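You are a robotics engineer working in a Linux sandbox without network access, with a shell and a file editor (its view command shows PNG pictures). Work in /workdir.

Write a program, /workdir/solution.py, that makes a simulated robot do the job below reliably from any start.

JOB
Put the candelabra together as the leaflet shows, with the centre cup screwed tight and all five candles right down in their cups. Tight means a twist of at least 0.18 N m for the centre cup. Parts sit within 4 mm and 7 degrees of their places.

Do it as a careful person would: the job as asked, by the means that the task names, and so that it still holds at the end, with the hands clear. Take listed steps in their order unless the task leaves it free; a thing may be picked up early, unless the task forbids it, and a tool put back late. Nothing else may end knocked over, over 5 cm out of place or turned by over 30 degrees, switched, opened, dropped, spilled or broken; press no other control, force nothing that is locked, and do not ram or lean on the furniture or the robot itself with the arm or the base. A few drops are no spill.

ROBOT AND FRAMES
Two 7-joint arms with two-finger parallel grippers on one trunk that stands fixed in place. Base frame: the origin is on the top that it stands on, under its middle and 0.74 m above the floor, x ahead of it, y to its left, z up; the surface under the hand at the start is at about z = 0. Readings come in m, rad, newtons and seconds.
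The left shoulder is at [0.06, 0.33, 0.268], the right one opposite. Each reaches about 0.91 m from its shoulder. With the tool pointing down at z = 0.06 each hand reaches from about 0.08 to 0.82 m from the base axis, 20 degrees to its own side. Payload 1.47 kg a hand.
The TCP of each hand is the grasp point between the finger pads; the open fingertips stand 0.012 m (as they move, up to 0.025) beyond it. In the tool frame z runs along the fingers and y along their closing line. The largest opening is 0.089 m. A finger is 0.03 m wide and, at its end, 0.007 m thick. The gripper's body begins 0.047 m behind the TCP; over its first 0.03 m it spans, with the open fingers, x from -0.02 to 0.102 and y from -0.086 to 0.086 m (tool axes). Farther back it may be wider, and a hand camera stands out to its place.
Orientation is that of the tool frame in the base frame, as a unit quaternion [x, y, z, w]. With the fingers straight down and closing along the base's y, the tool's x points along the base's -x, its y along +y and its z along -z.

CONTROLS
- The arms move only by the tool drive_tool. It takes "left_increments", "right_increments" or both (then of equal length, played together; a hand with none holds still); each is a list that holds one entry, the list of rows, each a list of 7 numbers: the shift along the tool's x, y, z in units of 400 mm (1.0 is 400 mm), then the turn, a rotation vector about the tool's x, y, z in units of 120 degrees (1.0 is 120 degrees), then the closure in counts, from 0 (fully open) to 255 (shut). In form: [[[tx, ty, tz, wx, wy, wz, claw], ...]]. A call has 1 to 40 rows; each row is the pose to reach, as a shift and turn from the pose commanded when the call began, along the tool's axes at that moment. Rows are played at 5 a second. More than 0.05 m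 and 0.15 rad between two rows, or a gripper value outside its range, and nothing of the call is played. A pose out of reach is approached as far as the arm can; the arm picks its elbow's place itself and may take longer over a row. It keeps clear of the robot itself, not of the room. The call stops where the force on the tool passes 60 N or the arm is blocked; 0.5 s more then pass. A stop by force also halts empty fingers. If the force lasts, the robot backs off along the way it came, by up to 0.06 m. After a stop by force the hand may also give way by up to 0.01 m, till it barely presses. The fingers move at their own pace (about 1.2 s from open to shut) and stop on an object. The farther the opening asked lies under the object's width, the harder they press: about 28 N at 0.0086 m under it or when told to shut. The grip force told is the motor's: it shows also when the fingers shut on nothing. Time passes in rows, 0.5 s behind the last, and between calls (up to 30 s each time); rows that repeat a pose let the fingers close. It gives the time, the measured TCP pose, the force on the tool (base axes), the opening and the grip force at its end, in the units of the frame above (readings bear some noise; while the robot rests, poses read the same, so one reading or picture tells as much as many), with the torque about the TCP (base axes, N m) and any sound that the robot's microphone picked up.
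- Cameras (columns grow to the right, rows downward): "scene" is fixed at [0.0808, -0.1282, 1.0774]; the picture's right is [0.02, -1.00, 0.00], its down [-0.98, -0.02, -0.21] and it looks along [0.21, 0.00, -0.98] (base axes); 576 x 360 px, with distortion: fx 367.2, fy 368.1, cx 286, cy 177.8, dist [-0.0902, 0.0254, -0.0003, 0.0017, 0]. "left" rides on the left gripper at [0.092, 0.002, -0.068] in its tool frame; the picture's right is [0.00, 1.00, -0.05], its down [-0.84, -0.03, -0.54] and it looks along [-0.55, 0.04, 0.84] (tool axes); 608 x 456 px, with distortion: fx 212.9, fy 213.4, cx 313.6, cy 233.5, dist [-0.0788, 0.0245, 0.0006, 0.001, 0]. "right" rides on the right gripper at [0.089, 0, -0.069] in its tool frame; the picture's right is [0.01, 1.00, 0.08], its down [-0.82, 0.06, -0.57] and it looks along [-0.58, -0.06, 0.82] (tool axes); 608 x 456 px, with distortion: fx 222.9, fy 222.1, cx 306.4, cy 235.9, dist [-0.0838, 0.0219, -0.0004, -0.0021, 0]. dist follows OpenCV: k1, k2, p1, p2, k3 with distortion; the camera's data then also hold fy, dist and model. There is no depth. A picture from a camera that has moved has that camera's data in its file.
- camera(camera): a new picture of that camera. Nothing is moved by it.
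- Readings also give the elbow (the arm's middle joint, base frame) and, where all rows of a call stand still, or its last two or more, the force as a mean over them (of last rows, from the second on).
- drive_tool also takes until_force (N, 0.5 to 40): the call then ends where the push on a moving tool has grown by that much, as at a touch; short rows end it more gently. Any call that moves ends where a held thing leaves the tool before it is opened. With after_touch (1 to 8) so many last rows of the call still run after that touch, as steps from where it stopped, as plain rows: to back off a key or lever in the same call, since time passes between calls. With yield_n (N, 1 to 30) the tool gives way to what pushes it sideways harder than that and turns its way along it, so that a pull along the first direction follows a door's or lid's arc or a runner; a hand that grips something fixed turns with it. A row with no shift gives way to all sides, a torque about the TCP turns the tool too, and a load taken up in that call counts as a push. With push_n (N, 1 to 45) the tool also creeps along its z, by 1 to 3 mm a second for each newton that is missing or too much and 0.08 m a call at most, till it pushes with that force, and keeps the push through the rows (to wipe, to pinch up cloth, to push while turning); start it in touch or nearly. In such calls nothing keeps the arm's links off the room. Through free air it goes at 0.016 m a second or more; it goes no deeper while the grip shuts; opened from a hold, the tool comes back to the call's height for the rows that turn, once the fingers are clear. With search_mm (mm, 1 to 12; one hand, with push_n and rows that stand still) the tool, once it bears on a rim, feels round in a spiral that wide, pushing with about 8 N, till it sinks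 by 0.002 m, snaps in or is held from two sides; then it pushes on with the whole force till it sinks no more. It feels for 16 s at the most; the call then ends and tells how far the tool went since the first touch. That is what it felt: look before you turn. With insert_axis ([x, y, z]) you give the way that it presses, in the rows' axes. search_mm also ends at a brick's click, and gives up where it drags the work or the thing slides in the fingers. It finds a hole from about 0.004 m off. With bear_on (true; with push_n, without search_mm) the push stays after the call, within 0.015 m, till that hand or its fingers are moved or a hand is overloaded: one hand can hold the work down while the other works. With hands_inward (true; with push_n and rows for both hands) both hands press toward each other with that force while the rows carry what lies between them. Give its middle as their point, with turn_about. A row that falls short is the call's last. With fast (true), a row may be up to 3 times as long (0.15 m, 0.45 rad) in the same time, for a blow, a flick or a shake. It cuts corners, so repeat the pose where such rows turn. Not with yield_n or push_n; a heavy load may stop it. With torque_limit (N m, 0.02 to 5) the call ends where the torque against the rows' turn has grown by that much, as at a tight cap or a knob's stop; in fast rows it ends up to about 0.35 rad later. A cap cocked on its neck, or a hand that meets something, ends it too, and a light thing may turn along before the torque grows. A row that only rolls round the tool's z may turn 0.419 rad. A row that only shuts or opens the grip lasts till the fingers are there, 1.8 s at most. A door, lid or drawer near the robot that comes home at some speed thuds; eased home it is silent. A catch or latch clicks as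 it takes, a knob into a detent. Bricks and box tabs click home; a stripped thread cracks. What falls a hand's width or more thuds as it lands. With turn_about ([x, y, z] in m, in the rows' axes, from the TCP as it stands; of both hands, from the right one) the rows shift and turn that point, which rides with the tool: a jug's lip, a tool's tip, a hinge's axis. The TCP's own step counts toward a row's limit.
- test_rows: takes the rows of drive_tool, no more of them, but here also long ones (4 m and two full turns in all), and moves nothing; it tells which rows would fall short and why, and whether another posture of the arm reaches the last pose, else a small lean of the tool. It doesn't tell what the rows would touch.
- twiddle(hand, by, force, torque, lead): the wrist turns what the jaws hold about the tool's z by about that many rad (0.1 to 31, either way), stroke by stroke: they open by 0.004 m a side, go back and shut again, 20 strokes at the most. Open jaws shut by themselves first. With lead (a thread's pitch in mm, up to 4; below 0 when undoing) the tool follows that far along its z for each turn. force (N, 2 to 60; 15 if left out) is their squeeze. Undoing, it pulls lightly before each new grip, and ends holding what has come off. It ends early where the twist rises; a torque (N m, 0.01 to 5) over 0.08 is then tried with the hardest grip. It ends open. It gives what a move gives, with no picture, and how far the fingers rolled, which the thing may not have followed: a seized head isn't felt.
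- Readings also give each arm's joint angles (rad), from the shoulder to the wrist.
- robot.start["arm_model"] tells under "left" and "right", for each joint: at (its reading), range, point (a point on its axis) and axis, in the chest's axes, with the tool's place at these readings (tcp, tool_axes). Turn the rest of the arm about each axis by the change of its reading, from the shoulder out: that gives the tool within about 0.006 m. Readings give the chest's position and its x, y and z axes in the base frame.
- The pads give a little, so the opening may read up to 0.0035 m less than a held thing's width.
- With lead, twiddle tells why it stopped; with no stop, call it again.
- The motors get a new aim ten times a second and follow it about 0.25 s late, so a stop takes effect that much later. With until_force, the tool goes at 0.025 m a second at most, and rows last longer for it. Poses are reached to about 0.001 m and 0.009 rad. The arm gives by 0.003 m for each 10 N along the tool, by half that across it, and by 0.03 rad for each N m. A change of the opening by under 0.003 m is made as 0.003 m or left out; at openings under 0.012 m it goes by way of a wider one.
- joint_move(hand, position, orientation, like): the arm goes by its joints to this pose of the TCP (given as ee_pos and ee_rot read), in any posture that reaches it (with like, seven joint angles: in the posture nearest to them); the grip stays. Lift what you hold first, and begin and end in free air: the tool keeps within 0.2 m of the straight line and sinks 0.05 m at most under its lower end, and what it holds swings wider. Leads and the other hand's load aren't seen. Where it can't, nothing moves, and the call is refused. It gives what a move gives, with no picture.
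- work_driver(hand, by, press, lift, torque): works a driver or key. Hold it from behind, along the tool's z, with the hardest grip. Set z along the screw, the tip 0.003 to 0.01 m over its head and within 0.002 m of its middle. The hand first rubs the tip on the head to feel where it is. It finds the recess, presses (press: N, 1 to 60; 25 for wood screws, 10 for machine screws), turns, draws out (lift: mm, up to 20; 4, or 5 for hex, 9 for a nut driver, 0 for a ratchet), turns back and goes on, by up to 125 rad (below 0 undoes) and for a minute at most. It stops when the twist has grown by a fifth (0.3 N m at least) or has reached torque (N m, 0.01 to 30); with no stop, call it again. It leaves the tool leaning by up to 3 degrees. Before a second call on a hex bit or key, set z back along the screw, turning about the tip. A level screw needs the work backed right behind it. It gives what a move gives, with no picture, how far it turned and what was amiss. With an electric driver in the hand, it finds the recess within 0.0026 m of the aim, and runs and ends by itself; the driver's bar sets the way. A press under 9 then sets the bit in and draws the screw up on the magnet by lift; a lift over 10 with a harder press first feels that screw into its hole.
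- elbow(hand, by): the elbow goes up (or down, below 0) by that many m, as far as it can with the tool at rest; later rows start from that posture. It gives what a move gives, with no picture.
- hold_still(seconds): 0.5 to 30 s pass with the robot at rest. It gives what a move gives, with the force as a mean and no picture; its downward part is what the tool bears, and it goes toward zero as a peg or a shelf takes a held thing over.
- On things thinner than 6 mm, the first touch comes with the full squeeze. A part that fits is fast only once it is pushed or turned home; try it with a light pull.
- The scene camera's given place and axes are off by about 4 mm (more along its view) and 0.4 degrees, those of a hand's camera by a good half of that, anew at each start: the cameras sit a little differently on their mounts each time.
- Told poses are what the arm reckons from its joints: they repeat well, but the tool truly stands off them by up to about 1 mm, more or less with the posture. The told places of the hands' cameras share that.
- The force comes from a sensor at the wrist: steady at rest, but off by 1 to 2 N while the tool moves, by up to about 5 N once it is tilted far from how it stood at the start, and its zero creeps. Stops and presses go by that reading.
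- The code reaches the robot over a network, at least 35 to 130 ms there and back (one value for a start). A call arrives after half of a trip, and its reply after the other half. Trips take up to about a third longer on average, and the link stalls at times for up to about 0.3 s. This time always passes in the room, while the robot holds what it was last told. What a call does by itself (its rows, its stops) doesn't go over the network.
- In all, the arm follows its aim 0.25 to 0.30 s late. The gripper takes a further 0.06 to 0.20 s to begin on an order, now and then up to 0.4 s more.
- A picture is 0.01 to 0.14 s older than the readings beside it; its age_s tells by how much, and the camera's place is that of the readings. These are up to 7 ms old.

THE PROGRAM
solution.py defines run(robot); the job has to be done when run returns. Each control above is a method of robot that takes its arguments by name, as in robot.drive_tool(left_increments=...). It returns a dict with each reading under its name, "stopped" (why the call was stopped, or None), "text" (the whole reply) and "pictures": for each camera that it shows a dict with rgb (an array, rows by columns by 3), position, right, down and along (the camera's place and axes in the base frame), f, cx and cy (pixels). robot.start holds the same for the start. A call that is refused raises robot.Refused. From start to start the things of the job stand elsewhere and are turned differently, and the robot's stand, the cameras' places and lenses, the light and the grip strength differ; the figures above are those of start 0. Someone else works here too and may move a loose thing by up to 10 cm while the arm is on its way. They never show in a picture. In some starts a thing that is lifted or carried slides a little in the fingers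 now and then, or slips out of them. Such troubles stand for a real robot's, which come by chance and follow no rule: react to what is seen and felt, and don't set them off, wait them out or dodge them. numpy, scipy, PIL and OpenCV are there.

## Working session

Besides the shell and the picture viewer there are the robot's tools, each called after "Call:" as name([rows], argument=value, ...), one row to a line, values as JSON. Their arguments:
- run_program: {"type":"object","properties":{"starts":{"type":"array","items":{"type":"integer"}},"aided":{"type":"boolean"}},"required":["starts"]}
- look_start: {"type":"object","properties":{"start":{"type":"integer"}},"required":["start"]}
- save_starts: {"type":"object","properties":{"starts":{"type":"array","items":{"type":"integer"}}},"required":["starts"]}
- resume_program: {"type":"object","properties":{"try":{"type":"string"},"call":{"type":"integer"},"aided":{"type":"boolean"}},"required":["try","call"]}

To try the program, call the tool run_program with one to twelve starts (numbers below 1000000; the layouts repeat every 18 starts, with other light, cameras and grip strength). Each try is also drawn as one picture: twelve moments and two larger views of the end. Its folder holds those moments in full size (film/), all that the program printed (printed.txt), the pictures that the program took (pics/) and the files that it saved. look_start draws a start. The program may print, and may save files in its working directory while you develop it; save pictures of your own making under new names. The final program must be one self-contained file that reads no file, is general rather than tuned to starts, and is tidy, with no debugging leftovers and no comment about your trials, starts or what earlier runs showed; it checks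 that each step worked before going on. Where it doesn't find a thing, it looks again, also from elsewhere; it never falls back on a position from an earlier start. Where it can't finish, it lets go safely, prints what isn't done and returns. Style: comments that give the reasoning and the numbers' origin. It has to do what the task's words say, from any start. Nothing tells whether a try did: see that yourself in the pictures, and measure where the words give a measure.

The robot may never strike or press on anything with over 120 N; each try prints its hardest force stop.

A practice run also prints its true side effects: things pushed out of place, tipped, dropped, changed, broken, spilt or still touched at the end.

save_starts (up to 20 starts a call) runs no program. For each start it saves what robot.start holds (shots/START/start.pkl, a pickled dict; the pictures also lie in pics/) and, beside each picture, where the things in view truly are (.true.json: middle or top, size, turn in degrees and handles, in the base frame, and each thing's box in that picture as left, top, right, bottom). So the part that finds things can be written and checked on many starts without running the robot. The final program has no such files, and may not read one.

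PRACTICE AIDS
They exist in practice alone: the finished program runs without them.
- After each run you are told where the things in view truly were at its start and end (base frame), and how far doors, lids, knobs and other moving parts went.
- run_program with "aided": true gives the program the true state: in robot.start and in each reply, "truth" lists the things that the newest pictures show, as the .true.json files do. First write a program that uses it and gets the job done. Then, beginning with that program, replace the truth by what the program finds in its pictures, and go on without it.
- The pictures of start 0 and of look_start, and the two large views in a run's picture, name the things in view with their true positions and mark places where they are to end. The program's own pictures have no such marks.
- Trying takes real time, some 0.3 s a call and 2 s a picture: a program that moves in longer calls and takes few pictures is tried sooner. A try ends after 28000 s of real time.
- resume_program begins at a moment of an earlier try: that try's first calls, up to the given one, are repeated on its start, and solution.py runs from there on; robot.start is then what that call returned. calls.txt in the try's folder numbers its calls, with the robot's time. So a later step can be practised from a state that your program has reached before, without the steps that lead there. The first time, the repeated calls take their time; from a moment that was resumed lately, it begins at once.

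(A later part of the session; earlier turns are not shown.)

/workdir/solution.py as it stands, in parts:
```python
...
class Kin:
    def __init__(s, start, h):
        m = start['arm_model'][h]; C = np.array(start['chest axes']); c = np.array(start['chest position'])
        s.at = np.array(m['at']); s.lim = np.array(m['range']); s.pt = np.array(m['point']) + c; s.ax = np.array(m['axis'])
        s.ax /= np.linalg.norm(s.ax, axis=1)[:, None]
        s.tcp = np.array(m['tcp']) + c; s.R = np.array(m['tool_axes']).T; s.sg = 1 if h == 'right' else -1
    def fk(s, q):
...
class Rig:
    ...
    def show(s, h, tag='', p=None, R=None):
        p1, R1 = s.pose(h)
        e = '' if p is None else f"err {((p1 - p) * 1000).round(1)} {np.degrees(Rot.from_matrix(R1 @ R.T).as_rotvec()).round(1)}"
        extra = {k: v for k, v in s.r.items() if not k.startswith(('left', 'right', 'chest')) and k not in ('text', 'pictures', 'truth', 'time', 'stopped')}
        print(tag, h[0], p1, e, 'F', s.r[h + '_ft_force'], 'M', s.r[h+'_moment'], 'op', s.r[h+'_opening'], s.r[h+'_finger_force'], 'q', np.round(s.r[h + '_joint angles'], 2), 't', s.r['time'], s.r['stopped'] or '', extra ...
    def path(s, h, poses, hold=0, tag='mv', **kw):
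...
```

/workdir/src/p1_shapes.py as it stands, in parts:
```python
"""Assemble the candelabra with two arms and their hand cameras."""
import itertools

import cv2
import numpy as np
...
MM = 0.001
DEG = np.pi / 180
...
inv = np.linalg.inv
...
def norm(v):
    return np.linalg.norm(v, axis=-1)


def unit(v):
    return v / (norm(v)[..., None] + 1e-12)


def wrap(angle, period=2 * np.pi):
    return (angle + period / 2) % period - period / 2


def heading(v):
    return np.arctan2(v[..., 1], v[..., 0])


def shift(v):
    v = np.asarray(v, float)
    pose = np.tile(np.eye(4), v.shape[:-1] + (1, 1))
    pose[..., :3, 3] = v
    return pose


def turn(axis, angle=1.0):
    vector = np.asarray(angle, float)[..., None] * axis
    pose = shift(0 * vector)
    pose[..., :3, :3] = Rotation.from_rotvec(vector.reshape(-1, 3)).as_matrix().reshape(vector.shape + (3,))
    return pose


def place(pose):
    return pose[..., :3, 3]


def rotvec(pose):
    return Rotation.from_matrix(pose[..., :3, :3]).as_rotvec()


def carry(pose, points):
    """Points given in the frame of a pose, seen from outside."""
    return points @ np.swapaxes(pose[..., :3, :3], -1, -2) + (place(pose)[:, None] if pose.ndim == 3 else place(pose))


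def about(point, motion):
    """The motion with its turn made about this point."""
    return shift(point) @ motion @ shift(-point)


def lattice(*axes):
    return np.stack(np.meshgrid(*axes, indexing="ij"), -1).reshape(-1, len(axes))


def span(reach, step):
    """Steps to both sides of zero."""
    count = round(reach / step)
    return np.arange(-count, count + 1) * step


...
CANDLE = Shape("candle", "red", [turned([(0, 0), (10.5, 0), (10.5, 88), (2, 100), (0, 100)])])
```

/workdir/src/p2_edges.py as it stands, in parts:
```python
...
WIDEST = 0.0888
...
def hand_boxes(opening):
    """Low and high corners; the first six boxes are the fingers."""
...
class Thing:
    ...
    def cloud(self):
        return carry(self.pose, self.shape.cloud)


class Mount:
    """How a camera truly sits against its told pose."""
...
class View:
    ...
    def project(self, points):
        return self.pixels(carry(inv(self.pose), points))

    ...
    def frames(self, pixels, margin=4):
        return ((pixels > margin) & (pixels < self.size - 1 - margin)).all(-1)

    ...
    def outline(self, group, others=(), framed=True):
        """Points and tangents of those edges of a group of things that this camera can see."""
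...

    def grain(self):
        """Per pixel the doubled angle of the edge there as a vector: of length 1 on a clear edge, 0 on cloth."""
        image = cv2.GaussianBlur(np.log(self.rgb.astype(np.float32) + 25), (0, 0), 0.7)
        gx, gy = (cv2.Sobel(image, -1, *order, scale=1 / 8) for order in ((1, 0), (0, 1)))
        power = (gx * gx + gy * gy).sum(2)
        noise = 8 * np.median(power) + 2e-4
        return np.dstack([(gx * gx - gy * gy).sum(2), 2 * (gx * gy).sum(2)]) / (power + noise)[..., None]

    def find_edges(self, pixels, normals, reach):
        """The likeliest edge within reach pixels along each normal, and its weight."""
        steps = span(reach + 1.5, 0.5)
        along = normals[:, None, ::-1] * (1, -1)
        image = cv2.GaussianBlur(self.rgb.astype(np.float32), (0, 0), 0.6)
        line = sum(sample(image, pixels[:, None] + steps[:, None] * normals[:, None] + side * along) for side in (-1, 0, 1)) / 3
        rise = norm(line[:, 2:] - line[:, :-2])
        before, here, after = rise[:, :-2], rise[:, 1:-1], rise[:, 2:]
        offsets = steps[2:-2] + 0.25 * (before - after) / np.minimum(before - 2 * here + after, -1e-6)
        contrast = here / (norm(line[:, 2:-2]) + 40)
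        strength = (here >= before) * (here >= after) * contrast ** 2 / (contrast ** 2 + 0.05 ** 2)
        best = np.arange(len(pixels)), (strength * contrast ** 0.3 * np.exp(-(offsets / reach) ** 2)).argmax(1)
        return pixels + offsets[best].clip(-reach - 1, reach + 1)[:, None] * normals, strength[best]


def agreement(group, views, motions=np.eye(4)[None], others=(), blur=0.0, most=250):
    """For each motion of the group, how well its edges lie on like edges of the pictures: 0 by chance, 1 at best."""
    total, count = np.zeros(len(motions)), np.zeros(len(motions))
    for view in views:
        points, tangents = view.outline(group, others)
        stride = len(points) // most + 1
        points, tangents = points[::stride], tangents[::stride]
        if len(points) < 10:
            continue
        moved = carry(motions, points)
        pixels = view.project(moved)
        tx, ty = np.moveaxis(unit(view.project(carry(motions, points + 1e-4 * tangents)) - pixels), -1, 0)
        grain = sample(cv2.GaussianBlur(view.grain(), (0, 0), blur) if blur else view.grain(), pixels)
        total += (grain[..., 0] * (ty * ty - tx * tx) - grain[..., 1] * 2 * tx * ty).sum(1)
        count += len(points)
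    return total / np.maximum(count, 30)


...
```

View /workdir/view/a.png

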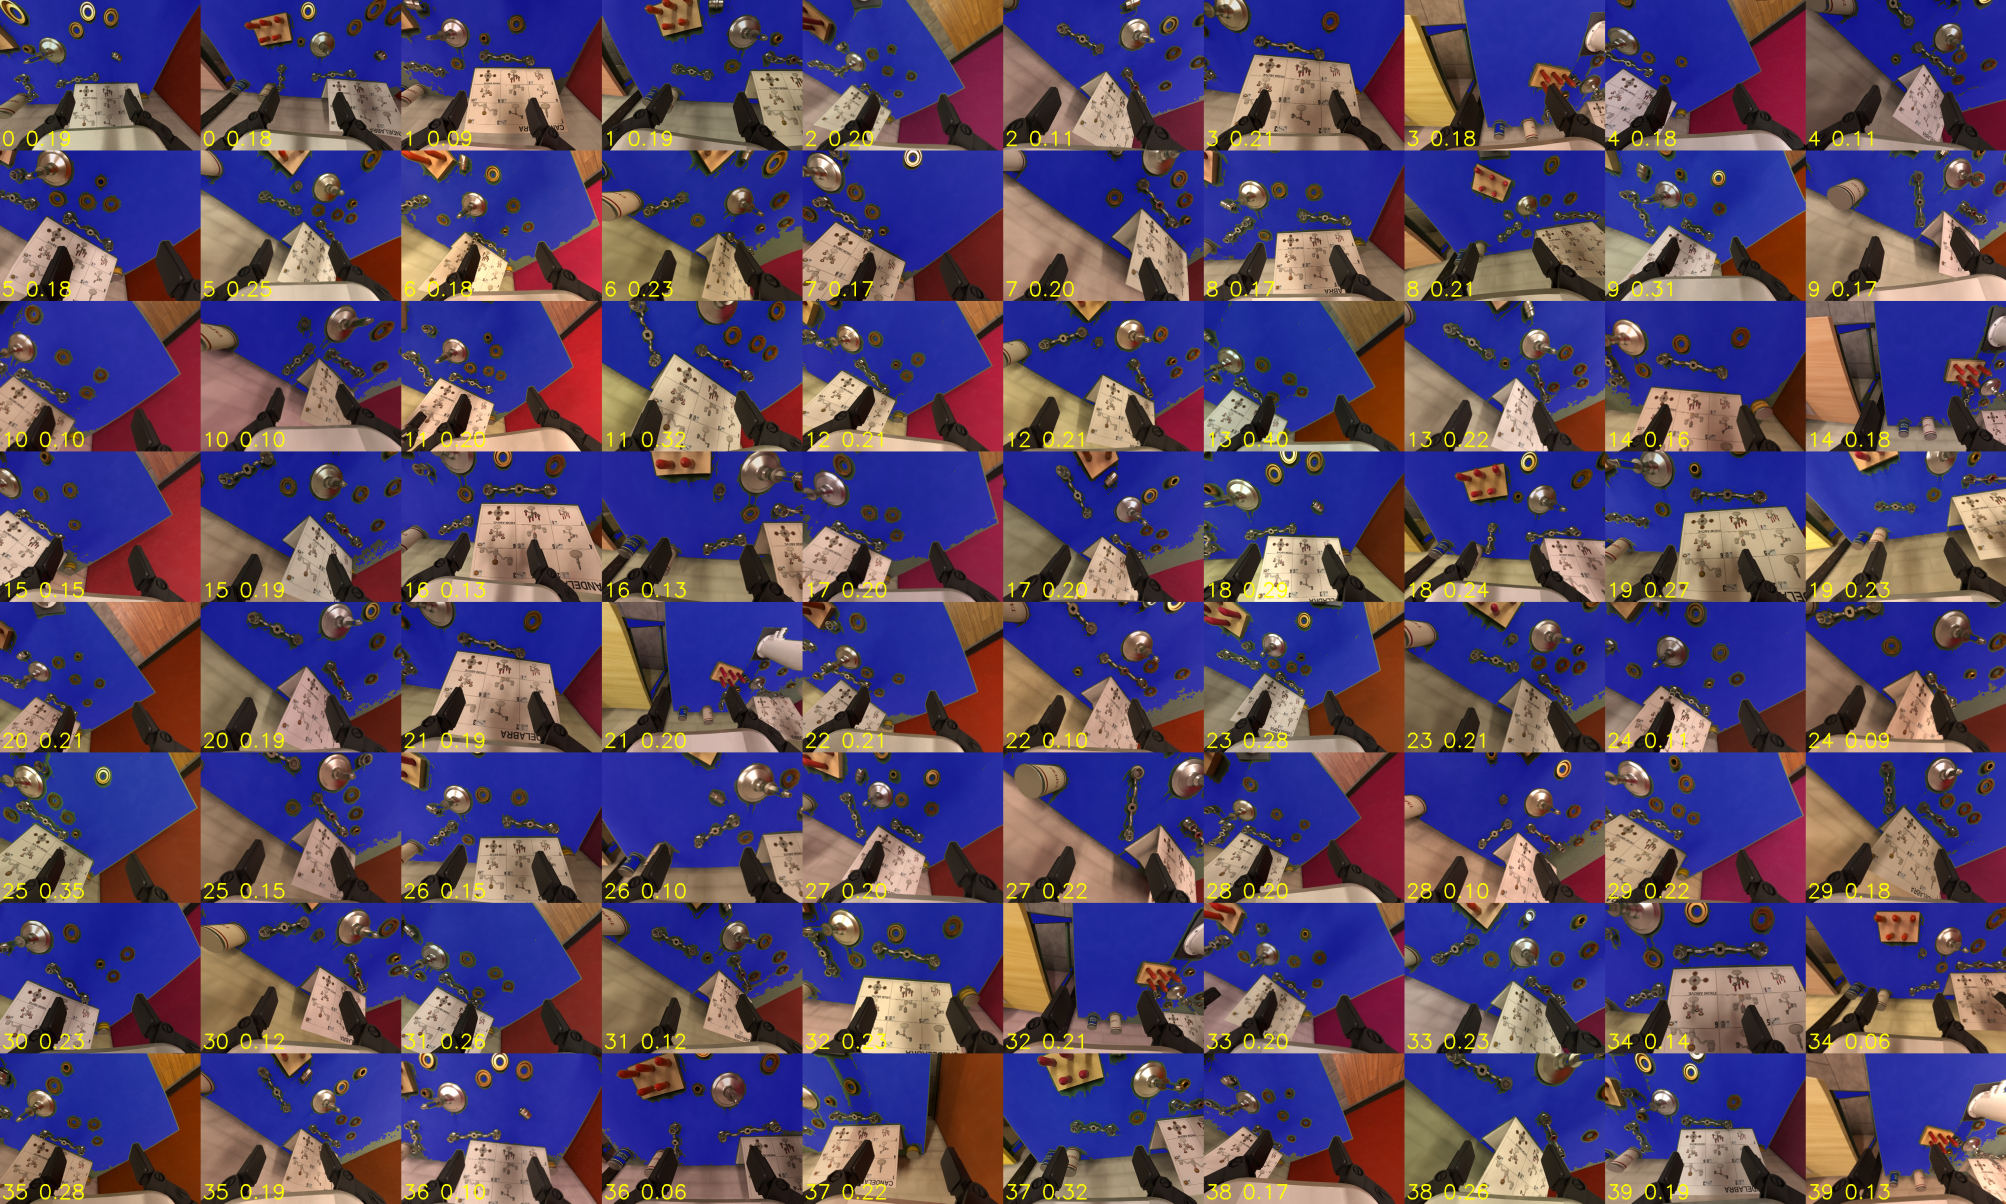

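```bash
cd /workdir; df -h . | tail -1; du -sh runs/*; ls runs/007_start5/pics | head -8; cat runs/007_start5/pics/$(ls runs/007_start5/pics | grep -v true | grep json | tail -1); python3 - <<'E'
import re
s=open('/workdir/src/p2_edges.py').read()
s=s.replace('''    def find_edges(self''','''    def logs(self):
        """Smoothed log colours, whose differences don't depend on the exposure."""
        return np.moveaxis(np.log(cv2.GaussianBlur(self.rgb.astype(np.float32), (0, 0), 1.2) + 4), 2, 0)

    @cached_property
    def cloth(self):
        """1 where the picture shows bare cloth: wide, smooth, and green against the rest of this picture."""
        red, green, blue = self.logs()
        smooth = norm(cv2.GaussianBlur(self.grain, (0, 0), 1)) < 0.3
        greenest = np.percentile((green - red)[smooth], 85)
        sure = smooth & (green - red > greenest - 0.05)
        # Sheen greys the cloth, hence the loose bound; a greenish wall is brighter or yellower.
        like = (smooth & (green - red > greenest / 2 - 0.1) & (green < np.median(green[sure]) + 0.6)
                & (green - blue < np.median((green - blue)[sure]) + 0.2))
        patches = ndimage.label(ndimage.binary_opening(like, np.ones((3, 3))))[0]
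        return ((np.bincount(patches.ravel())[patches] > like.size / 100) & (patches > 0)).astype(np.float32)

    def find_edges(self''')
s=s.replace('    def grain(self):','    @cached_property\n    def grain(self):').replace('view.grain()','view.grain')
open('/workdir/src/p2_edges.py','w').write(s)
s=open('/workdir/src/p1_shapes.py').read()
s=s.replace('import itertools\n','import itertools\nfrom functools import cached_property\n')
open('/workdir/src/p1_shapes.py','w').write(s)
E
cat > src/p3_room.py <<'E'


# ---------------------------------------------------------------------------
# The table and what stands on it
# ---------------------------------------------------------------------------

class Table:
    """Wherever a camera has seen cloth, the sight line is free. All else counts as taken."""

    CELL = 0.01
    TALLEST = 0.28  # the leaflet, at 0.265, is the tallest thing on the table

    def __init__(self):
        self.level = 0.0
        self.xs, self.ys = 0.35 + span(0.75, self.CELL), span(1.0, self.CELL)  # all that the arms reach
        self.cells = lattice(self.xs, self.ys, [0.0])
        self.heights = np.full(len(self.cells), self.TALLEST)
        self.edges = None

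    def carve(self, view):
        for height in np.arange(0, self.TALLEST - 0.01, 0.02):
            open_cells = np.flatnonzero(self.heights > height)
            pixels = view.project(self.cells[open_cells] + (self.level + height) * Z)
            framed = view.frames(pixels)
            column, row = pixels[framed].round().astype(int).T
            self.heights[open_cells[framed][view.cloth[row, column] > 0]] = height
        bare = ndimage.binary_opening((self.heights == 0).reshape(len(self.xs), -1), np.ones((4, 4)))
        self.edges = ConvexHull(self.cells[bare.ravel(), :2]).equations

    def inset(self, points, walls_only=False):
        """How far points lie within the table's outline. Any side may be a wall, but for those behind the robot."""
        edges = self.edges[self.edges[:, 0] > -0.3] if walls_only else self.edges
        return -(points[..., :2] @ edges[:, :2].T + edges[:, 2]).max(-1)

    def clutter(self, things):
        """Surface points of all that stands on the table and is none of these things."""
        heights = self.heights * (self.inset(self.cells) > 0)
        for thing in things:
            # A standing candle has its block, 24 mm high, for 40 mm round it.
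            in_block = thing.shape is CANDLE and thing.pose[2, 2] > 0.9 and thing.pose[2, 3] < self.level + 0.02
            reach = 0.045 if in_block else 0.025
            close = np.flatnonzero(norm((self.cells - thing.middle)[:, :2]) < 0.2)
            close = close[cKDTree(thing.cloud[:, :2]).query(self.cells[close, :2])[0] < reach]
            heights[close] = np.minimum(heights[close], 0.024 * in_block)
        lowest = ndimage.minimum_filter(heights.reshape(len(self.xs), -1), 3).ravel()
        layers = [self.cells[(lowest < z) & (z < heights)] + z * Z for z in np.arange(0.01, self.TALLEST, 0.02)]
        return np.concatenate(layers + [(self.cells + heights[:, None] * Z)[heights > 0]]) + self.level * Z


# ---------------------------------------------------------------------------
# The arms
# ---------------------------------------------------------------------------

DOWN = turn(Y, np.pi)
ROW_SHIFT, ROW_TURN = 0.035, 0.12  # a margin under the 0.05 m and 0.15 rad that a row may have


class Trouble(Exception):
    """A step did not work out."""


def pinch(gap, margin):
    """A cost that is 0 with the margin kept and 1 at touch."""
    return (1 - gap / margin).clip(0, None) ** 2


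def paced(curve, step=ROW_SHIFT):
    """Poses along curve(0..1), a row apart."""
    shares = np.linspace(0, 1, 101)
    poses = curve(shares)
    moves = inv(poses[:-1]) @ poses[1:]
    rows = np.r_[0, np.cumsum(np.maximum(norm(place(moves)) / step, norm(rotvec(moves)) / ROW_TURN) + 1e-9)]
    return curve(np.interp(np.linspace(0, rows[-1], int(rows[-1]) + 2)[1:], rows, shares))


def straight(start, goal, step=ROW_SHIFT):
    move = inv(start) @ goal
    return paced(lambda s: start @ shift(s[:, None] * place(move)) @ turn(rotvec(move), s), step)


def lean_and_yaw(pose):
    """A tool's orientation as turn(lean) @ turn(Z, yaw) @ DOWN."""
    axis = np.cross(-Z, pose[:3, 2])
    lean = unit(axis) * np.arctan2(norm(axis), -pose[2, 2])
    return lean, heading((turn(-lean) @ pose @ DOWN)[:3, 0])


class Arm:
    def __init__(self, robot, name):
        self.robot, self.name, self.reading = robot, name, robot.start
        model, chest = robot.start["arm_model"][name], shift(robot.start["chest position"])
        chest[:3, :3] = np.transpose(robot.start["chest axes"])
        self.rest, self.range = np.array(model["at"]), np.array(model["range"])
        self.pivots, self.axes = carry(chest, np.array(model["point"])), unit(np.array(model["axis"]) @ chest[:3, :3].T)
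        self.rest_tool = shift(model["tcp"])
        self.rest_tool[:3, :3] = np.transpose(model["tool_axes"])
        self.rest_tool = chest @ self.rest_tool
        self.shoulder = self.pivots[0]
        self.mount = Mount()
        self.claw = 0
        self.held, self.grip = None, None  # the thing in the hand, and its pose in the tool frame
        self.first_view = self.look()
        self.eye = carry(inv(self.pose), self.first_view.eye)

    def read(self, what):
        return np.array(self.reading[f"{self.name}_{what}"], float)

    @property
    def pose(self):
        return shift(self.read("ee_pos")) @ turn(Rotation.from_quat(self.read("ee_rot")).as_rotvec())

    @property
    def opening(self):
        return float(self.read("opening"))

    def look(self):
        picture = self.robot.camera(camera=self.name)["pictures"][self.name]
        return View(picture, self.mount, self.pose, self.opening)

    def chain(self, angles):
        """Tool poses, joint pivots and joint axes for rows of joint angles."""
        pose, pivots, axes = shift(0 * angles[:, :3]), [], []
        for pivot, axis, angle in zip(self.pivots, self.axes, (angles - self.rest).T):
            pivots.append(pose[:, :3, :3] @ pivot + place(pose))
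            axes.append(pose[:, :3, :3] @ axis)
            pose = pose @ about(pivot, turn(axis, angle))
        return pose @ self.rest_tool, np.stack(pivots, 1), np.stack(axes, 1)

    def solve(self, poses):
        """Joint angles for tool poses with the elbow up (third joint at 0), and by how much they miss."""
        bearing = heading(place(poses) - 0.25 * poses[:, :3, 2] - self.shoulder)
        side = np.sign(self.axes[0, 2])  # the arms mirror each other
        angles = np.tile([0, 0, 0, 1.2, 0, 1.2, 0.0], (len(poses), 1))
        angles[:, 0] = side * bearing
        angles[:, 6] = side * (bearing - heading(poses[:, :3, 1]) - np.pi / 2)
        for _ in range(14):
            tool, pivots, axes = self.chain(angles)
            error = np.hstack([place(poses) - place(tool), 0.3 * rotvec(poses @ inv(tool))])
            jacobian = np.dstack([np.cross(axes, place(tool)[:, None] - pivots), 0.3 * axes])
            jacobian[:, 2] = 0
            step = (jacobian @ np.linalg.solve(jacobian.swapaxes(1, 2) @ jacobian + 1e-4 * np.eye(6), error[..., None]))[..., 0]
            angles += step / np.maximum(1, abs(step).max(1, keepdims=True) / 0.4)
        return wrap(angles), norm(error)

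    def balls(self, angles):
        """The arm as spheres (x, y, z, radius): upper arm and elbow, forearm and wrist, hand, camera."""
        tool, pivots, _ = self.chain(angles)
        shoulder, elbow, wrist, flange = pivots[:, 0], pivots[:, 3], pivots[:, 5], pivots[:, 6]
        eye = tool[:, :3, :3] @ self.eye + place(tool)
        spheres = [(a + share * (b - a), radius) for a, b, sizes in (
            (shoulder, elbow, {0: 0.1, 0.35: 0.07, 0.7: 0.08, 1: 0.09}),
            (elbow, wrist, {0.25: 0.08, 0.5: 0.06, 0.75: 0.06, 1: 0.07}),
            (flange, place(tool), {-0.6: 0.06, 0: 0.06, 0.5: 0.08, 0.9: 0.05})) for share, radius in sizes.items()]
        return np.stack([np.c_[centre, np.full(len(angles), radius)] for centre, radius in spheres + [(eye, 0.035)]], 1)

    def note(self, reading):
        self.reading = reading
        if self.held:
            self.held.pose = self.pose @ self.grip
        return reading["stopped"]

    def drive(self, poses, rest=0, **options):
        """Play tool poses, then rest for so many rows. Tells why the arm stopped early, or None."""
        poses = np.concatenate([poses] + [poses[-1:]] * rest)
        while len(poses):
            # The arm may lag its last aim, so each call sets out from where it is.
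            poses = np.concatenate([straight(self.pose, poses[0], 0.045)[:-1], poses])
            moves, poses = inv(self.pose) @ poses[:40], poses[40:]
            rows = np.c_[place(moves) / 0.4, rotvec(moves) / (120 * DEG), np.full(len(moves), self.claw)]
            stopped = self.note(self.robot.drive_tool(**{f"{self.name}_increments": [rows.tolist()]}, **options))
            if stopped:
                return stopped
        return None

    def move(self, goal, step=ROW_SHIFT, **options):
        return self.drive(straight(self.pose, goal, step), **options)

    def miss(self, goal):
        """How far the tool is from a pose; a turn counts as at 0.1 m from the TCP."""
        error = inv(self.pose) @ goal
        return max(norm(place(error)), 0.1 * norm(rotvec(error)))

    def settle(self, goal):
        """One move lands within 1 mm; repeating it from the measured pose takes up the rest."""
        for _ in range(4):
            if self.miss(goal) < 0.25 * MM:
                return
            self.move(goal, rest=1)

    def open_to(self, opening):
        self.claw = int(np.clip(255 * (1 - opening / WIDEST), 0, 255))
        self.drive(self.pose[None], rest=1)


class Planner:
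    """Moves the arms clear of the table, the things on it and each other."""

    def __init__(self, robot):
        self.robot, self.table, self.things = robot, Table(), []
        self.arms = [Arm(robot, name) for name in ("left", "right")]
        for arm in self.arms:
            self.table.carve(arm.first_view)

    def other(self, arm):
        return self.arms[arm is self.arms[0]]

    def judge(self, arm, opening, skip=(), load=None, alone=False):
        """A function that gives the risk of tool poses: 0 is easy, from 1 on something touches or is out of reach.

        skip are things that the hand is meant to touch, load is a cloud in the tool frame,
        and alone leaves out the other arm, which will make room.
        """
        boxes = hand_boxes(opening)
        if load is not None:
            boxes = np.concatenate([boxes, [[load.min(0), load.max(0)]]])
        corners = np.concatenate([lattice(*box.T) for box in boxes])
        points = np.concatenate([self.table.clutter([t for t in self.things if t is not arm.held])]
                                + [t.cloud for t in self.things if t not in skip and t is not arm.held])
        tree = cKDTree(points)
        # The camera pole at the origin and the arms' columns are higher than the table's map.
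        balls = [(0, 0, z, 0.05) for z in np.arange(0.05, 0.9, 0.05)]
        balls += [(*a.shoulder[:2], z, 0.065) for a in self.arms for z in np.arange(0.05, 0.3, 0.05)]
        rival = self.other(arm).balls(self.other(arm).read("joint angles")[None])[0]
        balls = np.vstack([balls, rival[:1] if alone else rival])

        def gap(local):
            beyond = np.maximum(boxes[:, None, 0] - local, local - boxes[:, None, 1])
            return (norm(beyond.clip(0, None)) + beyond.max(-1).clip(None, 0)).min(0)

        def risk(poses):
            angles, miss = arm.solve(poses)
            # Near a joint's end the elbow swings out; a stretched elbow or straight wrist is singular.
            spare = np.minimum(angles - arm.range[:, 0], arm.range[:, 1] - angles)
            cost = (pinch(spare, 0.45).sum(1) + pinch(2.75 - angles[:, 3], 0.4) + pinch(angles[:, 5] - 0.1, 0.4)
                    + pinch(2.2 - abs(angles[:, 4]), 0.7) + np.minimum(miss / MM, 10))
            links, outer = arm.balls(angles)[:, 2:9], carry(poses, corners)
            cost += pinch((norm(links[:, :, None, :3] - balls[:, :3]) - links[..., 3:] - balls[:, 3])[:, 2:].min((1, 2)), 0.03)
            cost += pinch((tree.query(links[..., :3], distance_upper_bound=0.15)[0] - links[..., 3])[:, 2:].min(1), 0.03)
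            cost += pinch((self.table.inset(links, walls_only=True) - links[..., 3]).min(1) + 0.02, 0.04)
            cost += pinch(self.table.inset(outer).min(1) + 0.01, 0.04) + pinch(outer[..., 2].min(1) - self.table.level, 1.5 * MM)
            for index in np.flatnonzero(cost < 5):
                pose = poses[index]
                near = points[((points > outer[index].min(0) - 0.02) & (points < outer[index].max(0) + 0.02)).all(1)]
                cost[index] += pinch(gap(carry(inv(pose), near)).min(initial=1), 0.02)
                cost[index] += pinch((gap(carry(inv(pose), balls[:, :3])) - balls[:, 3]).min(), 0.03)
            return cost

        return risk

    def routes(self, arm, goal):
        """Ways to a goal, the lowest and plainest first."""
        start = arm.pose
        (lean, yaw), (end_lean, end_yaw) = lean_and_yaw(start), lean_and_yaw(goal)
        a, b = place(start) - arm.shoulder, place(goal) - arm.shoulder
        # The last joint can't pass its end, so the hand turns the way that this joint's change gives.
        roll = arm.solve(goal[None])[0][0, 6] - arm.read("joint angles")[6]
        swing = heading(b) - heading(a) - np.sign(arm.axes[0, 2]) * roll
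        swing += wrap(end_yaw - yaw - swing)
        timings = ([0, 1, 2, 3], [0, 1, 2, 3]), ([0, 0, 0, 3], [0, 1, 3, 3]), ([0, 3, 3, 3], [0, 0, 1, 3]), ([0, 1.5, 1.5, 3], [0, 0, 3, 3])
        floors = [z for z in (0.15, 0.21, 0.27, 0.33, 0.4) if z > min(start[2, 3], goal[2, 3])]
        for timing, tuck, floor in itertools.product(timings, (None, 0, 1), [0] + floors):
            def curve(share):
                gone, swung = (np.interp(3 * share, range(4), steps)[:, None] / 3 for steps in timing)
                spots = a + gone * (b - a)
                if tuck is not None:
                    # Round the shoulder, if need be drawn in to 0.24 m so as to pass a wall.
                    radius = norm(a[:2]) + gone * (norm(b[:2]) - norm(a[:2]))
                    radius += tuck * (0.24 - radius) * np.minimum(1, 4 * np.minimum(gone, 1 - gone))
                    bearing = heading(a) + gone * (heading(b) - heading(a))
                    spots[:, :2] = radius * np.hstack([np.cos(bearing), np.sin(bearing)])
                spots = np.maximum(spots + arm.shoulder, (-np.inf, -np.inf, floor))
                return shift(spots) @ turn(lean + swung * (end_lean - lean)) @ turn(Z, yaw + swing * swung[:, 0]) @ DOWN

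            first, last = curve(np.array([0.0, 1.0]))
            # A pose is given twice at each corner, which the lagging arm would cut.
            yield np.concatenate([straight(start, first), [first], paced(curve), [last], straight(last, goal)])

    def travel(self, arm, goal):
        load = carry(arm.grip, arm.held.shape.cloud) if arm.held else None
        risk = self.judge(arm, arm.opening, load=load)
        fair = risk(np.array([arm.pose, goal])).max() + 0.1
        best, least = None, np.inf
        for route in self.routes(arm, goal):
            worst = risk(route).max()
            if worst < least - 0.05:
                best, least = route, worst
            if least < fair:
                break
        if least > fair + 1:
            raise Trouble(f"no free way for the {arm.name} hand")
        if arm.drive(best, rest=1) or arm.miss(goal) > 5 * MM:
            raise Trouble(f"the {arm.name} hand was held up on its way")

    def make_room(self, arm, poses):
        """Take the other arm away from where this one is to work."""
        rival = self.other(arm)
        busy = arm.balls(arm.solve(np.concatenate([poses, shift(0.15 * Z) @ poses]))[0]).reshape(-1, 4)

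        def crowding(angles):
            balls = rival.balls(angles)[:, 2:, None]
            return pinch((norm(balls[..., :3] - busy[:, :3]) - balls[..., 3] - busy[:, 3]).min((1, 2)), 0.2)

        now = crowding(rival.read("joint angles")[None])[0]
        if now < 0.35:
            return
        bearing, radius, height, roll = lattice(span(140 * DEG, 20 * DEG), (0.23, 0.32), (0.34, 0.5), span(1.6, 1.6)).T
        spots = (shift(rival.shoulder * (1, 1, 0)) @ turn(Z, bearing) @ shift(np.c_[radius, 0 * radius, height])
                 @ turn(Z, np.pi + roll) @ DOWN)
        cost = (crowding(rival.solve(spots)[0]) + self.judge(rival, rival.opening)(spots)
                + 0.1 * norm(place(spots) - place(rival.pose)) + 0.3 * height)
        for index in np.argsort(cost)[:12]:
            if cost[index] < now + 0.2:
                try:
                    return self.travel(rival, spots[index])
                except Trouble:
                    continue

    def look_at(self, point, distance, arms=None, bearing=None):
        """A picture of a point from above, by the hand that gets there best; None if neither does.

        With a bearing the camera stands 25 degrees off the vertical to that side.
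        """
        yaw, lean, slant = lattice(np.arange(12) * 30 * DEG, (0, 20 * DEG), (15 * DEG, 25 * DEG, 35 * DEG)).T
        # The fingers hide what lies more than 40 degrees from the tool's axis.
        rays = np.c_[-np.sin(slant), 0 * slant, np.cos(slant)]
        poses = shift(point) @ turn(Z, yaw) @ turn(Y, lean) @ DOWN
        sight = -(poses[:, :3, :3] @ rays[..., None])[..., 0]
        wanted = Z if bearing is None else (turn(Z, bearing) @ turn(Y, 25 * DEG))[:3, 2]
        options = []
        for arm in arms or [arm for arm in self.arms if not arm.held]:
            spots = poses @ shift(-distance * rays - arm.eye)
            risk = self.judge(arm, WIDEST, alone=True)(spots)
            cost = risk + 0.5 * norm(sight - wanted) + 0.2 * abs(slant - 25 * DEG) + [0.2 * arm.miss(spot) for spot in spots]
            options += [(cost[i], arm, spots[i]) for i in np.argsort(cost)[:2] if risk[i] < 0.7]
        for _, arm, spot in sorted(options, key=lambda option: option[0]):
            try:
                self.make_room(arm, spot[None])
                arm.claw = 0
                self.travel(arm, spot)
            except Trouble:
                continue
            view = arm.look()
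            self.table.carve(view)
            return view
        return None
E
cat > dev/log.py <<'E'


# ======================= development logging (not part of the final program) =======================
import pickle as _pk, time as _time
np.set_printoptions(suppress=True, precision=2, linewidth=220)
_LOG = {'views': [], 'calls': 0}
def _save():
    _pk.dump(_LOG, open('log.pkl', 'wb'))
_look = Arm.look
def _look2(self):
    r = self.robot.camera(camera=self.name); p = r['pictures'][self.name]; _LOG['calls'] += 1
    v = View(p, self.mount, self.pose, self.opening); v.index = len(_LOG['views']); v.truth = r.get('truth')
    job = _LOG_JOB[0] if _LOG_JOB else None
    _LOG['views'].append(dict(cam=self.name, pic={k: x for k, x in p.items() if k != 'rgb'}, tool=self.pose, opening=self.opening, mount=self.mount.error.copy(),
        truth=r.get('truth'), call=_LOG['calls'], level=job.table.level if job else 0, things=[(t.shape.name, t.pose.copy(), t is self.held) for t in job.things] if job else []))
    print(f'  [{_LOG["calls"]}] look {v.index} {self.name}')
    return v
_LOG_JOB = []
Arm.look = _look2
_note = Arm.note
def _note2(self, reading):
    _LOG['calls'] += 1
    r = _note(self, reading)
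    import sys
    names = []; f = sys._getframe(1)
    while f and len(names) < 3:
        if not f.f_code.co_name.startswith('_') and f.f_code.co_name not in ('drive',): names.append(f.f_code.co_name)
        f = f.f_back
    lean, yaw = lean_and_yaw(self.pose)
    extra = {k: v for k, v in reading.items() if not k.startswith(('left', 'right', 'chest')) and k not in ('text', 'pictures', 'truth', 'time', 'stopped')}
    print(f'    [{_LOG["calls"]}]', '<'.join(names), self.name[0], (place(self.pose) * 1000).round(1), 'yaw %.1f lean %.1f' % (yaw / DEG, norm(lean) / DEG), 'F', self.read('ft_force'), 'M', self.read('moment'), 'op %.1f' % (self.opening * 1000),
          'q', self.read('joint angles').round(1), 't', reading['time'], ('STOP ' + r[:70]) if r else '', extra or '')
    return r
Arm.note = _note2
_tinit = Trouble.__init__
def _tinit2(self, *a):
    print('  TROUBLE', *a); _tinit(self, *a)
Trouble.__init__ = _tinit2
_pinit = Planner.__init__
def _pinit2(self, robot):
    _pinit(self, robot); _LOG_JOB[:] = [self]; _LOG['start'] = {k: v for k, v in robot.start.items() if k != 'pictures'}
Planner.__init__ = _pinit2
_run = run
def run(robot):
    t = _time.process_time()
    try: _run(robot)
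    finally:
        _save(); print('cpu', round(_time.process_time() - t), 'calls', _LOG['calls'], 'views', len(_LOG['views']))
E
cat > /tmp/exp.py <<'E'

def run(robot):
    p = Planner(robot)
    for arm, ys in ((p.arms[1], (-0.05, -0.28, -0.5)), (p.arms[0], (0.1, 0.3, 0.5))):
        for k, y in enumerate(ys):
            for x in (0.18, 0.38, 0.58)[::1 if k % 2 == 0 else -1]:
                pt = np.array([x, y, 0])
                if p.table.inset(pt) > 0:
                    t = _time.process_time()
                    v = p.look_at(pt, 0.4, [arm])
                    print('survey', pt, v is not None, _time.process_time() - t)
E
cat src/p1* src/p2* src/p3* /tmp/exp.py dev/log.py > solution.py; python3 -c "import solution"
```

```text
/dev/vda        252G  1.8G   80G   3% /
1.1M	runs/002_start1
38M	runs/003_start0
38M	runs/004_start5
43M	runs/005_start5
12M	runs/006_start5
49M	runs/007_start5
153_left.json
153_left.png
163_left.json
163_left.png
172_left.json
172_left.png
175_left.json
175_left.png
{"position": [0.4035, 0.1035, 0.4456], "right": [0.2576, -0.966, -0.024], "down": [-0.7952, -0.226, 0.5627], "along": [-0.549, -0.1259, -0.8263], "f": 331.0, "cx": 314.4, "cy": 226.2, "fy": 330.0, "dist": [-0.1089, 0.0039, -0.0003, 0.0013, 0], "model": "radial", "age_s": 0.046}
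```

Call:
run_program(starts=[0,5], aided=true)

```text
start 0: the program ran to its end; ended at 85 s after 33 calls; force stops 0; side effects: pressed on alley south with the arm or base; picture: runs/009_start0/film.png
truly, at the start (base frame, m): long branch middle [0.542, -0.089, 0.021], turned -79.0 degrees; spacer bead middle [0.355, -0.292, 0.011], turned 14.0 degrees; short branch middle [0.596, -0.434, 0.021], turned 168.0 degrees; drip pan middle [0.24, 0.102, 0.005], turned -178.0 degrees; drip pan middle [0.284, -0.046, 0.005], turned 91.0 degrees; drip pan middle [0.232, -0.263, 0.005], turned 28.0 degrees; drip pan middle [0.223, 0.01, 0.005], turned 157.0 degrees; red candle middle [0.269, -0.376, 0.054], turned -132.0 degrees; red candle middle [0.278, -0.436, 0.054], turned -47.0 degrees; red candle middle [0.287, -0.495, 0.054], turned -4.0 degrees; red candle middle [0.333, -0.397, 0.054], turned -71.0 degrees; red candle middle [0.342, -0.456, 0.054], turned -164.0 degrees; centre cup middle [0.399, 0.139, 0.016], turned -124.0 degrees; candelabra foot middle [0.37, -0.183, 0.08], turned -91.0 degrees; leaflet middle [0.684, 0.095, 0.132], turned -91.0 degrees; candle holder block middle [0.307, -0.431, 0.012], turned -81.0 degrees
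truly, at the end (base frame, m): long branch middle [0.542, -0.089, 0.021], turned -79.0 degrees; spacer bead middle [0.355, -0.292, 0.011], turned 14.0 degrees; short branch middle [0.596, -0.434, 0.021], turned 168.0 degrees; drip pan middle [0.24, 0.102, 0.005], turned -178.0 degrees; drip pan middle [0.284, -0.046, 0.005], turned 91.0 degrees; drip pan middle [0.232, -0.263, 0.005], turned 28.0 degrees; drip pan middle [0.223, 0.01, 0.005], turned 157.0 degrees; red candle middle [0.269, -0.376, 0.054], turned -132.0 degrees; red candle middle [0.278, -0.436, 0.054], turned -47.0 degrees; red candle middle [0.287, -0.495, 0.054], turned -4.0 degrees; red candle middle [0.333, -0.397, 0.054], turned -71.0 degrees; red candle middle [0.342, -0.456, 0.054], turned -164.0 degrees; centre cup middle [0.399, 0.139, 0.016], turned -124.0 degrees; wax taper tin middle [0.698, -0.535, 0.066], turned -103.0 degrees; silver polish tin middle [0.677, -0.767, 0.051], turned -137.0 degrees; candle holder block middle [0.307, -0.431, 0.012], turned -81.0 degrees
0.  ] True 0.15192000800000027
    [18] travel<look_at<run r [ 554.4 -499.8  305.7] yaw -179.8 lean 20.0 F [ 0.  -0.1 -1.2] M [ 0.01 -0.05  0.  ] op 88.8 q [ 1.4 -1.1 -1.2  1.9 -1.1  1.4  0.4] t 38.5  
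  [19] look 9 right
survey [ 0.58 -0.5   0.  ] True 0.15353188799999984
    [20] travel<look_at<run l [263.6  48.1 301.5] yaw -29.9 lean 20.1 F [-0.2  0.   0. ] M [ 0.   -0.04  0.  ] op 88.8 q [ 0.7 -0.2  0.1  2.   0.1  1.7 -2.8] t 45.2  
  [21] look 10 left
survey [0.18 0.1  0.  ] True 0.7079523830000003
    [22] travel<look_at<run l [360.1  68.7 302.2] yaw -136.7 lean 18.8 F [-0.1  0.  -0.3] M [ 0.01 -0.02 -0.01] op 88.8 q [ 0.4 -0.1  0.4  1.9 -0.2  1.6  1.6] t 54.1  
    [23] travel<look_at<run l [377.4  72.1 302.7] yaw -89.9 lean 19.8 F [-0.2  0.1 -0.3] M [-0.01 -0.03  0.  ] op 88.8 q [ 0.4 -0.   0.4  1.8 -0.2  1.6  2.4] t 56.7  
  [24] look 11 left
survey [0.38 0.1  0.  ] True 0.14976142500000034
    [25] travel<look_at<run l [551.3 102.6 303.7] yaw 179.8 lean 20.3 F [-0.2  0.  -0.2] M [ 0.   -0.02  0.  ] op 88.8 q [ 0.3 -0.   0.2  2.  -0.2  0.9  0.6] t 61.4  
  [26] look 12 left
survey [0.58 0.1  0.  ] True 0.14684449700000002
    [27] travel<look_at<run l [576.6 272.  302.6] yaw -89.8 lean 20.3 F [-0.2  0.  -0.3] M [ 0.01 -0.02 -0.01] op 88.8 q [ 0.2  0.2  0.   1.6 -0.3  1.4  1.9] t 66.1  
  [28] look 13 left
survey [0.58 0.3  0.  ] True 0.14751586700000008
    [29] travel<look_at<run l [392.  274.7 303.5] yaw -60.1 lean 20.0 F [ 0.1  0.  -0.2] M [0.01 0.01 0.  ] op 88.8 q [ 0.3 -0.3  0.1  2.1 -0.2  1.6  2.4] t 69.2  
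  [30] look 14 left
survey [0.38 0.3  0.  ] True 0.1391220419999999
    [31] travel<look_at<run l [230.9 306.8 303.9] yaw 64.9 lean 17.6 F [-0.1 -0.7  0.3] M [ 0.06 -0.03 -0.04] op 88.8 q [ 1.1 -1.2 -0.6  2.4 -0.3  1.9 -1.2] t 78.7 STOP stopped in row 39 (left hand): the arm was blocked (forearm on somethi {'the left forearm leant on something, up to 240 N': '', 'hardest press of base, trunk or arm so far': '232 N', 'stops so far': 1, 'stopped in row 39 (left hand)': 'the arm was blocked (forearm on something outside); the commanded pose is now the measured one'}
  TROUBLE the left hand was held up on its way
    [32] travel<look_at<run l [245.7 341.4 294.7] yaw -149.7 lean 0.3 F [-0.1 -0.1 -0.1] M [ 0.01 -0.01  0.  ] op 88.8 q [ 0.1 -1.1 -0.1  2.6 -0.1  1.6  0.6] t 84.7  {'hardest press of base, trunk or arm so far': '232 N', 'stops so far': 1}
  [33] look 15 left
survey [0.18 0.3  0.  ] True 0.23145369900000023
cpu 3 calls 33 views 16

start 5: the program ran to its end; ended at 84 s after 34 calls; force stops 0; side effects: none; picture: runs/009_start5/film.png
truly, at the start (base frame, m): long branch middle [0.599, 0.157, 0.015], turned 44.0 degrees; spacer bead middle [0.385, 0.225, 0.005], turned 91.0 degrees; short branch middle [0.403, -0.141, 0.015], turned 67.0 degrees; drip pan middle [0.204, 0.233, -0.001], turned -156.0 degrees; drip pan middle [0.433, 0.049, -0.001], turned 130.0 degrees; drip pan middle [0.474, 0.256, -0.001], turned -135.0 degrees; drip pan middle [0.455, 0.165, -0.001], turned 88.0 degrees; red candle middle [0.198, -0.054, 0.048], turned -37.0 degrees; red candle middle [0.161, -0.101, 0.048], turned -159.0 degrees; red candle middle [0.123, -0.148, 0.048], turned -179.0 degrees; red candle middle [0.226, -0.115, 0.048],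 turned 140.0 degrees; red candle middle [0.189, -0.162, 0.048], turned 6.0 degrees; centre cup middle [0.319, -0.063, 0.017], turned -112.0 degrees; candelabra foot middle [0.325, 0.072, 0.074], turned -91.0 degrees; candle holder block middle [0.184, -0.12, 0.006], turned -128.0 degrees; leaflet middle [0.725, 0.056, 0.126], turned -135.0 degrees
truly, at the end (base frame, m): long branch middle [0.599, 0.157, 0.015], turned 44.0 degrees; spacer bead middle [0.385, 0.225, 0.005], turned 91.0 degrees; short branch middle [0.403, -0.141, 0.015], turned 67.0 degrees; drip pan middle [0.204, 0.233, -0.001], turned -156.0 degrees; drip pan middle [0.433, 0.049, -0.001], turned 130.0 degrees; drip pan middle [0.474, 0.256, -0.001], turned -135.0 degrees; drip pan middle [0.455, 0.165, -0.001], turned 88.0 degrees; red candle middle [0.198, -0.054, 0.048], turned -37.0 degrees; red candle middle [0.161, -0.101, 0.048], turned -159.0 degrees; red candle middle [0.123, -0.148, 0.048], turned -179.0 degrees; wax taper tin middle [0.261, -0.414, 0.06], turned -110.0 degrees; silver polish tin middle [0.241, -0.525, 0.045], turned -162.0 degrees
-0.5  0.1  2.3  0.3  1.6 -2.4] t 33.5  
  [15] look 7 left
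survey [0.18 0.1  0.  ] True 0.149288466
    [16] travel<look_at<run l [370.3  75.6 307.7] yaw -103.6 lean 19.1 F [ 0.2  0.4 -0.1] M [-0.04  0.04  0.02] op 88.8 q [ 0.  -0.1  0.8  1.9 -0.2  1.6  2.1] t 42.4  
    [17] travel<look_at<run l [379.7  75.6 307.5] yaw -89.9 lean 20.0 F [-0.1  0.3  0.1] M [-0.04 -0.02  0.  ] op 88.8 q [ 0.  -0.   0.8  1.8 -0.2  1.6  2.4] t 44.2  
  [18] look 8 left
survey [0.38 0.1  0.  ] True 0.1704294449999999
    [19] travel<look_at<run l [554.7  99.7 308. ] yaw -179.9 lean 20.1 F [0.1 0.5 0.5] M [-0.07  0.03 -0.01] op 88.8 q [-0.  -0.   0.5  1.9 -0.2  0.9  0.6] t 48.7  
  [20] look 9 left
survey [0.58 0.1  0.  ] True 0.1550827899999998
    [21] travel<look_at<run l [580.4 274.6 307. ] yaw -89.9 lean 20.2 F [0.2 1.2 0. ] M [-0.16  0.02  0.01] op 88.8 q [-0.1  0.2  0.4  1.6 -0.4  1.5  1.9] t 53.3  
  [22] look 10 left
survey [0.58 0.3  0.  ] True 0.15219663000000017
    [23] travel<look_at<run l [392.4 278.5 307.7] yaw -60.5 lean 20.1 F [-0.1  0.4  0.1] M [-0.06 -0.02  0.  ] op 88.8 q [-0.1 -0.3  0.4  2.1 -0.1  1.6  2.3] t 56.3  
  [24] look 11 left
survey [0.38 0.3  0.  ] True 0.14872846000000006
    [25] travel<look_at<run l [227.1 382.  306.3] yaw 60.1 lean 20.2 F [-0.6  0.2  0.1] M [-0.03 -0.1   0.03] op 88.8 q [ 0.7 -1.3 -0.7  2.4 -0.3  1.9 -1.7] t 65.0  
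    [26] travel<look_at<run l [228.3 381.8 307.9] yaw 60.2 lean 20.0 F [0.4 0.3 0.1] M [-0.04  0.04 -0.01] op 88.8 q [ 0.7 -1.3 -0.7  2.4 -0.3  1.9 -1.7] t 65.8  
  [27] look 12 left
survey [0.18 0.3  0.  ] True 0.16572848499999981
    [28] travel<look_at<run l [260.2 448.1 307.3] yaw -43.3 lean 18.9 F [-0.1  0.   0. ] M [ 0.   -0.02 -0.01] op 88.8 q [-0.6 -0.7  0.3  2.4 -0.1  1.6  1.9] t 74.6  
    [29] travel<look_at<run l [261.4 452.5 307.4] yaw -30.4 lean 19.8 F [-0.2  0.2  0.1] M [-0.03 -0.04  0.  ] op 88.8 q [-0.7 -0.7  0.3  2.4 -0.1  1.6  2.1] t 76.1  
  [30] look 13 left
survey [0.18 0.5  0.  ] True 0.15145936799999982
    [31] travel<look_at<run l [379.9 475.2 307.1] yaw -89.8 lean 20.2 F [-0.2  0.1  0.2] M [-0.02 -0.03 -0.01] op 88.8 q [-0.5 -0.5  0.2  2.4 -0.2  1.2  1.4] t 79.7  
  [32] look 14 left
survey [0.38 0.5  0.  ] True 0.1426965939999998
    [33] travel<look_at<run l [555.2 499.9 306.9] yaw -179.8 lean 19.9 F [-0.2 -0.3  0.1] M [ 0.05 -0.03  0.02] op 88.8 q [-0.2 -0.1 -0.2  2.   0.1  0.9 -0.4] t 84.2  
  [34] look 15 left
survey [0.58 0.5  0.  ] True 0.20596201200000008
cpu 2 calls 34 views 16
```

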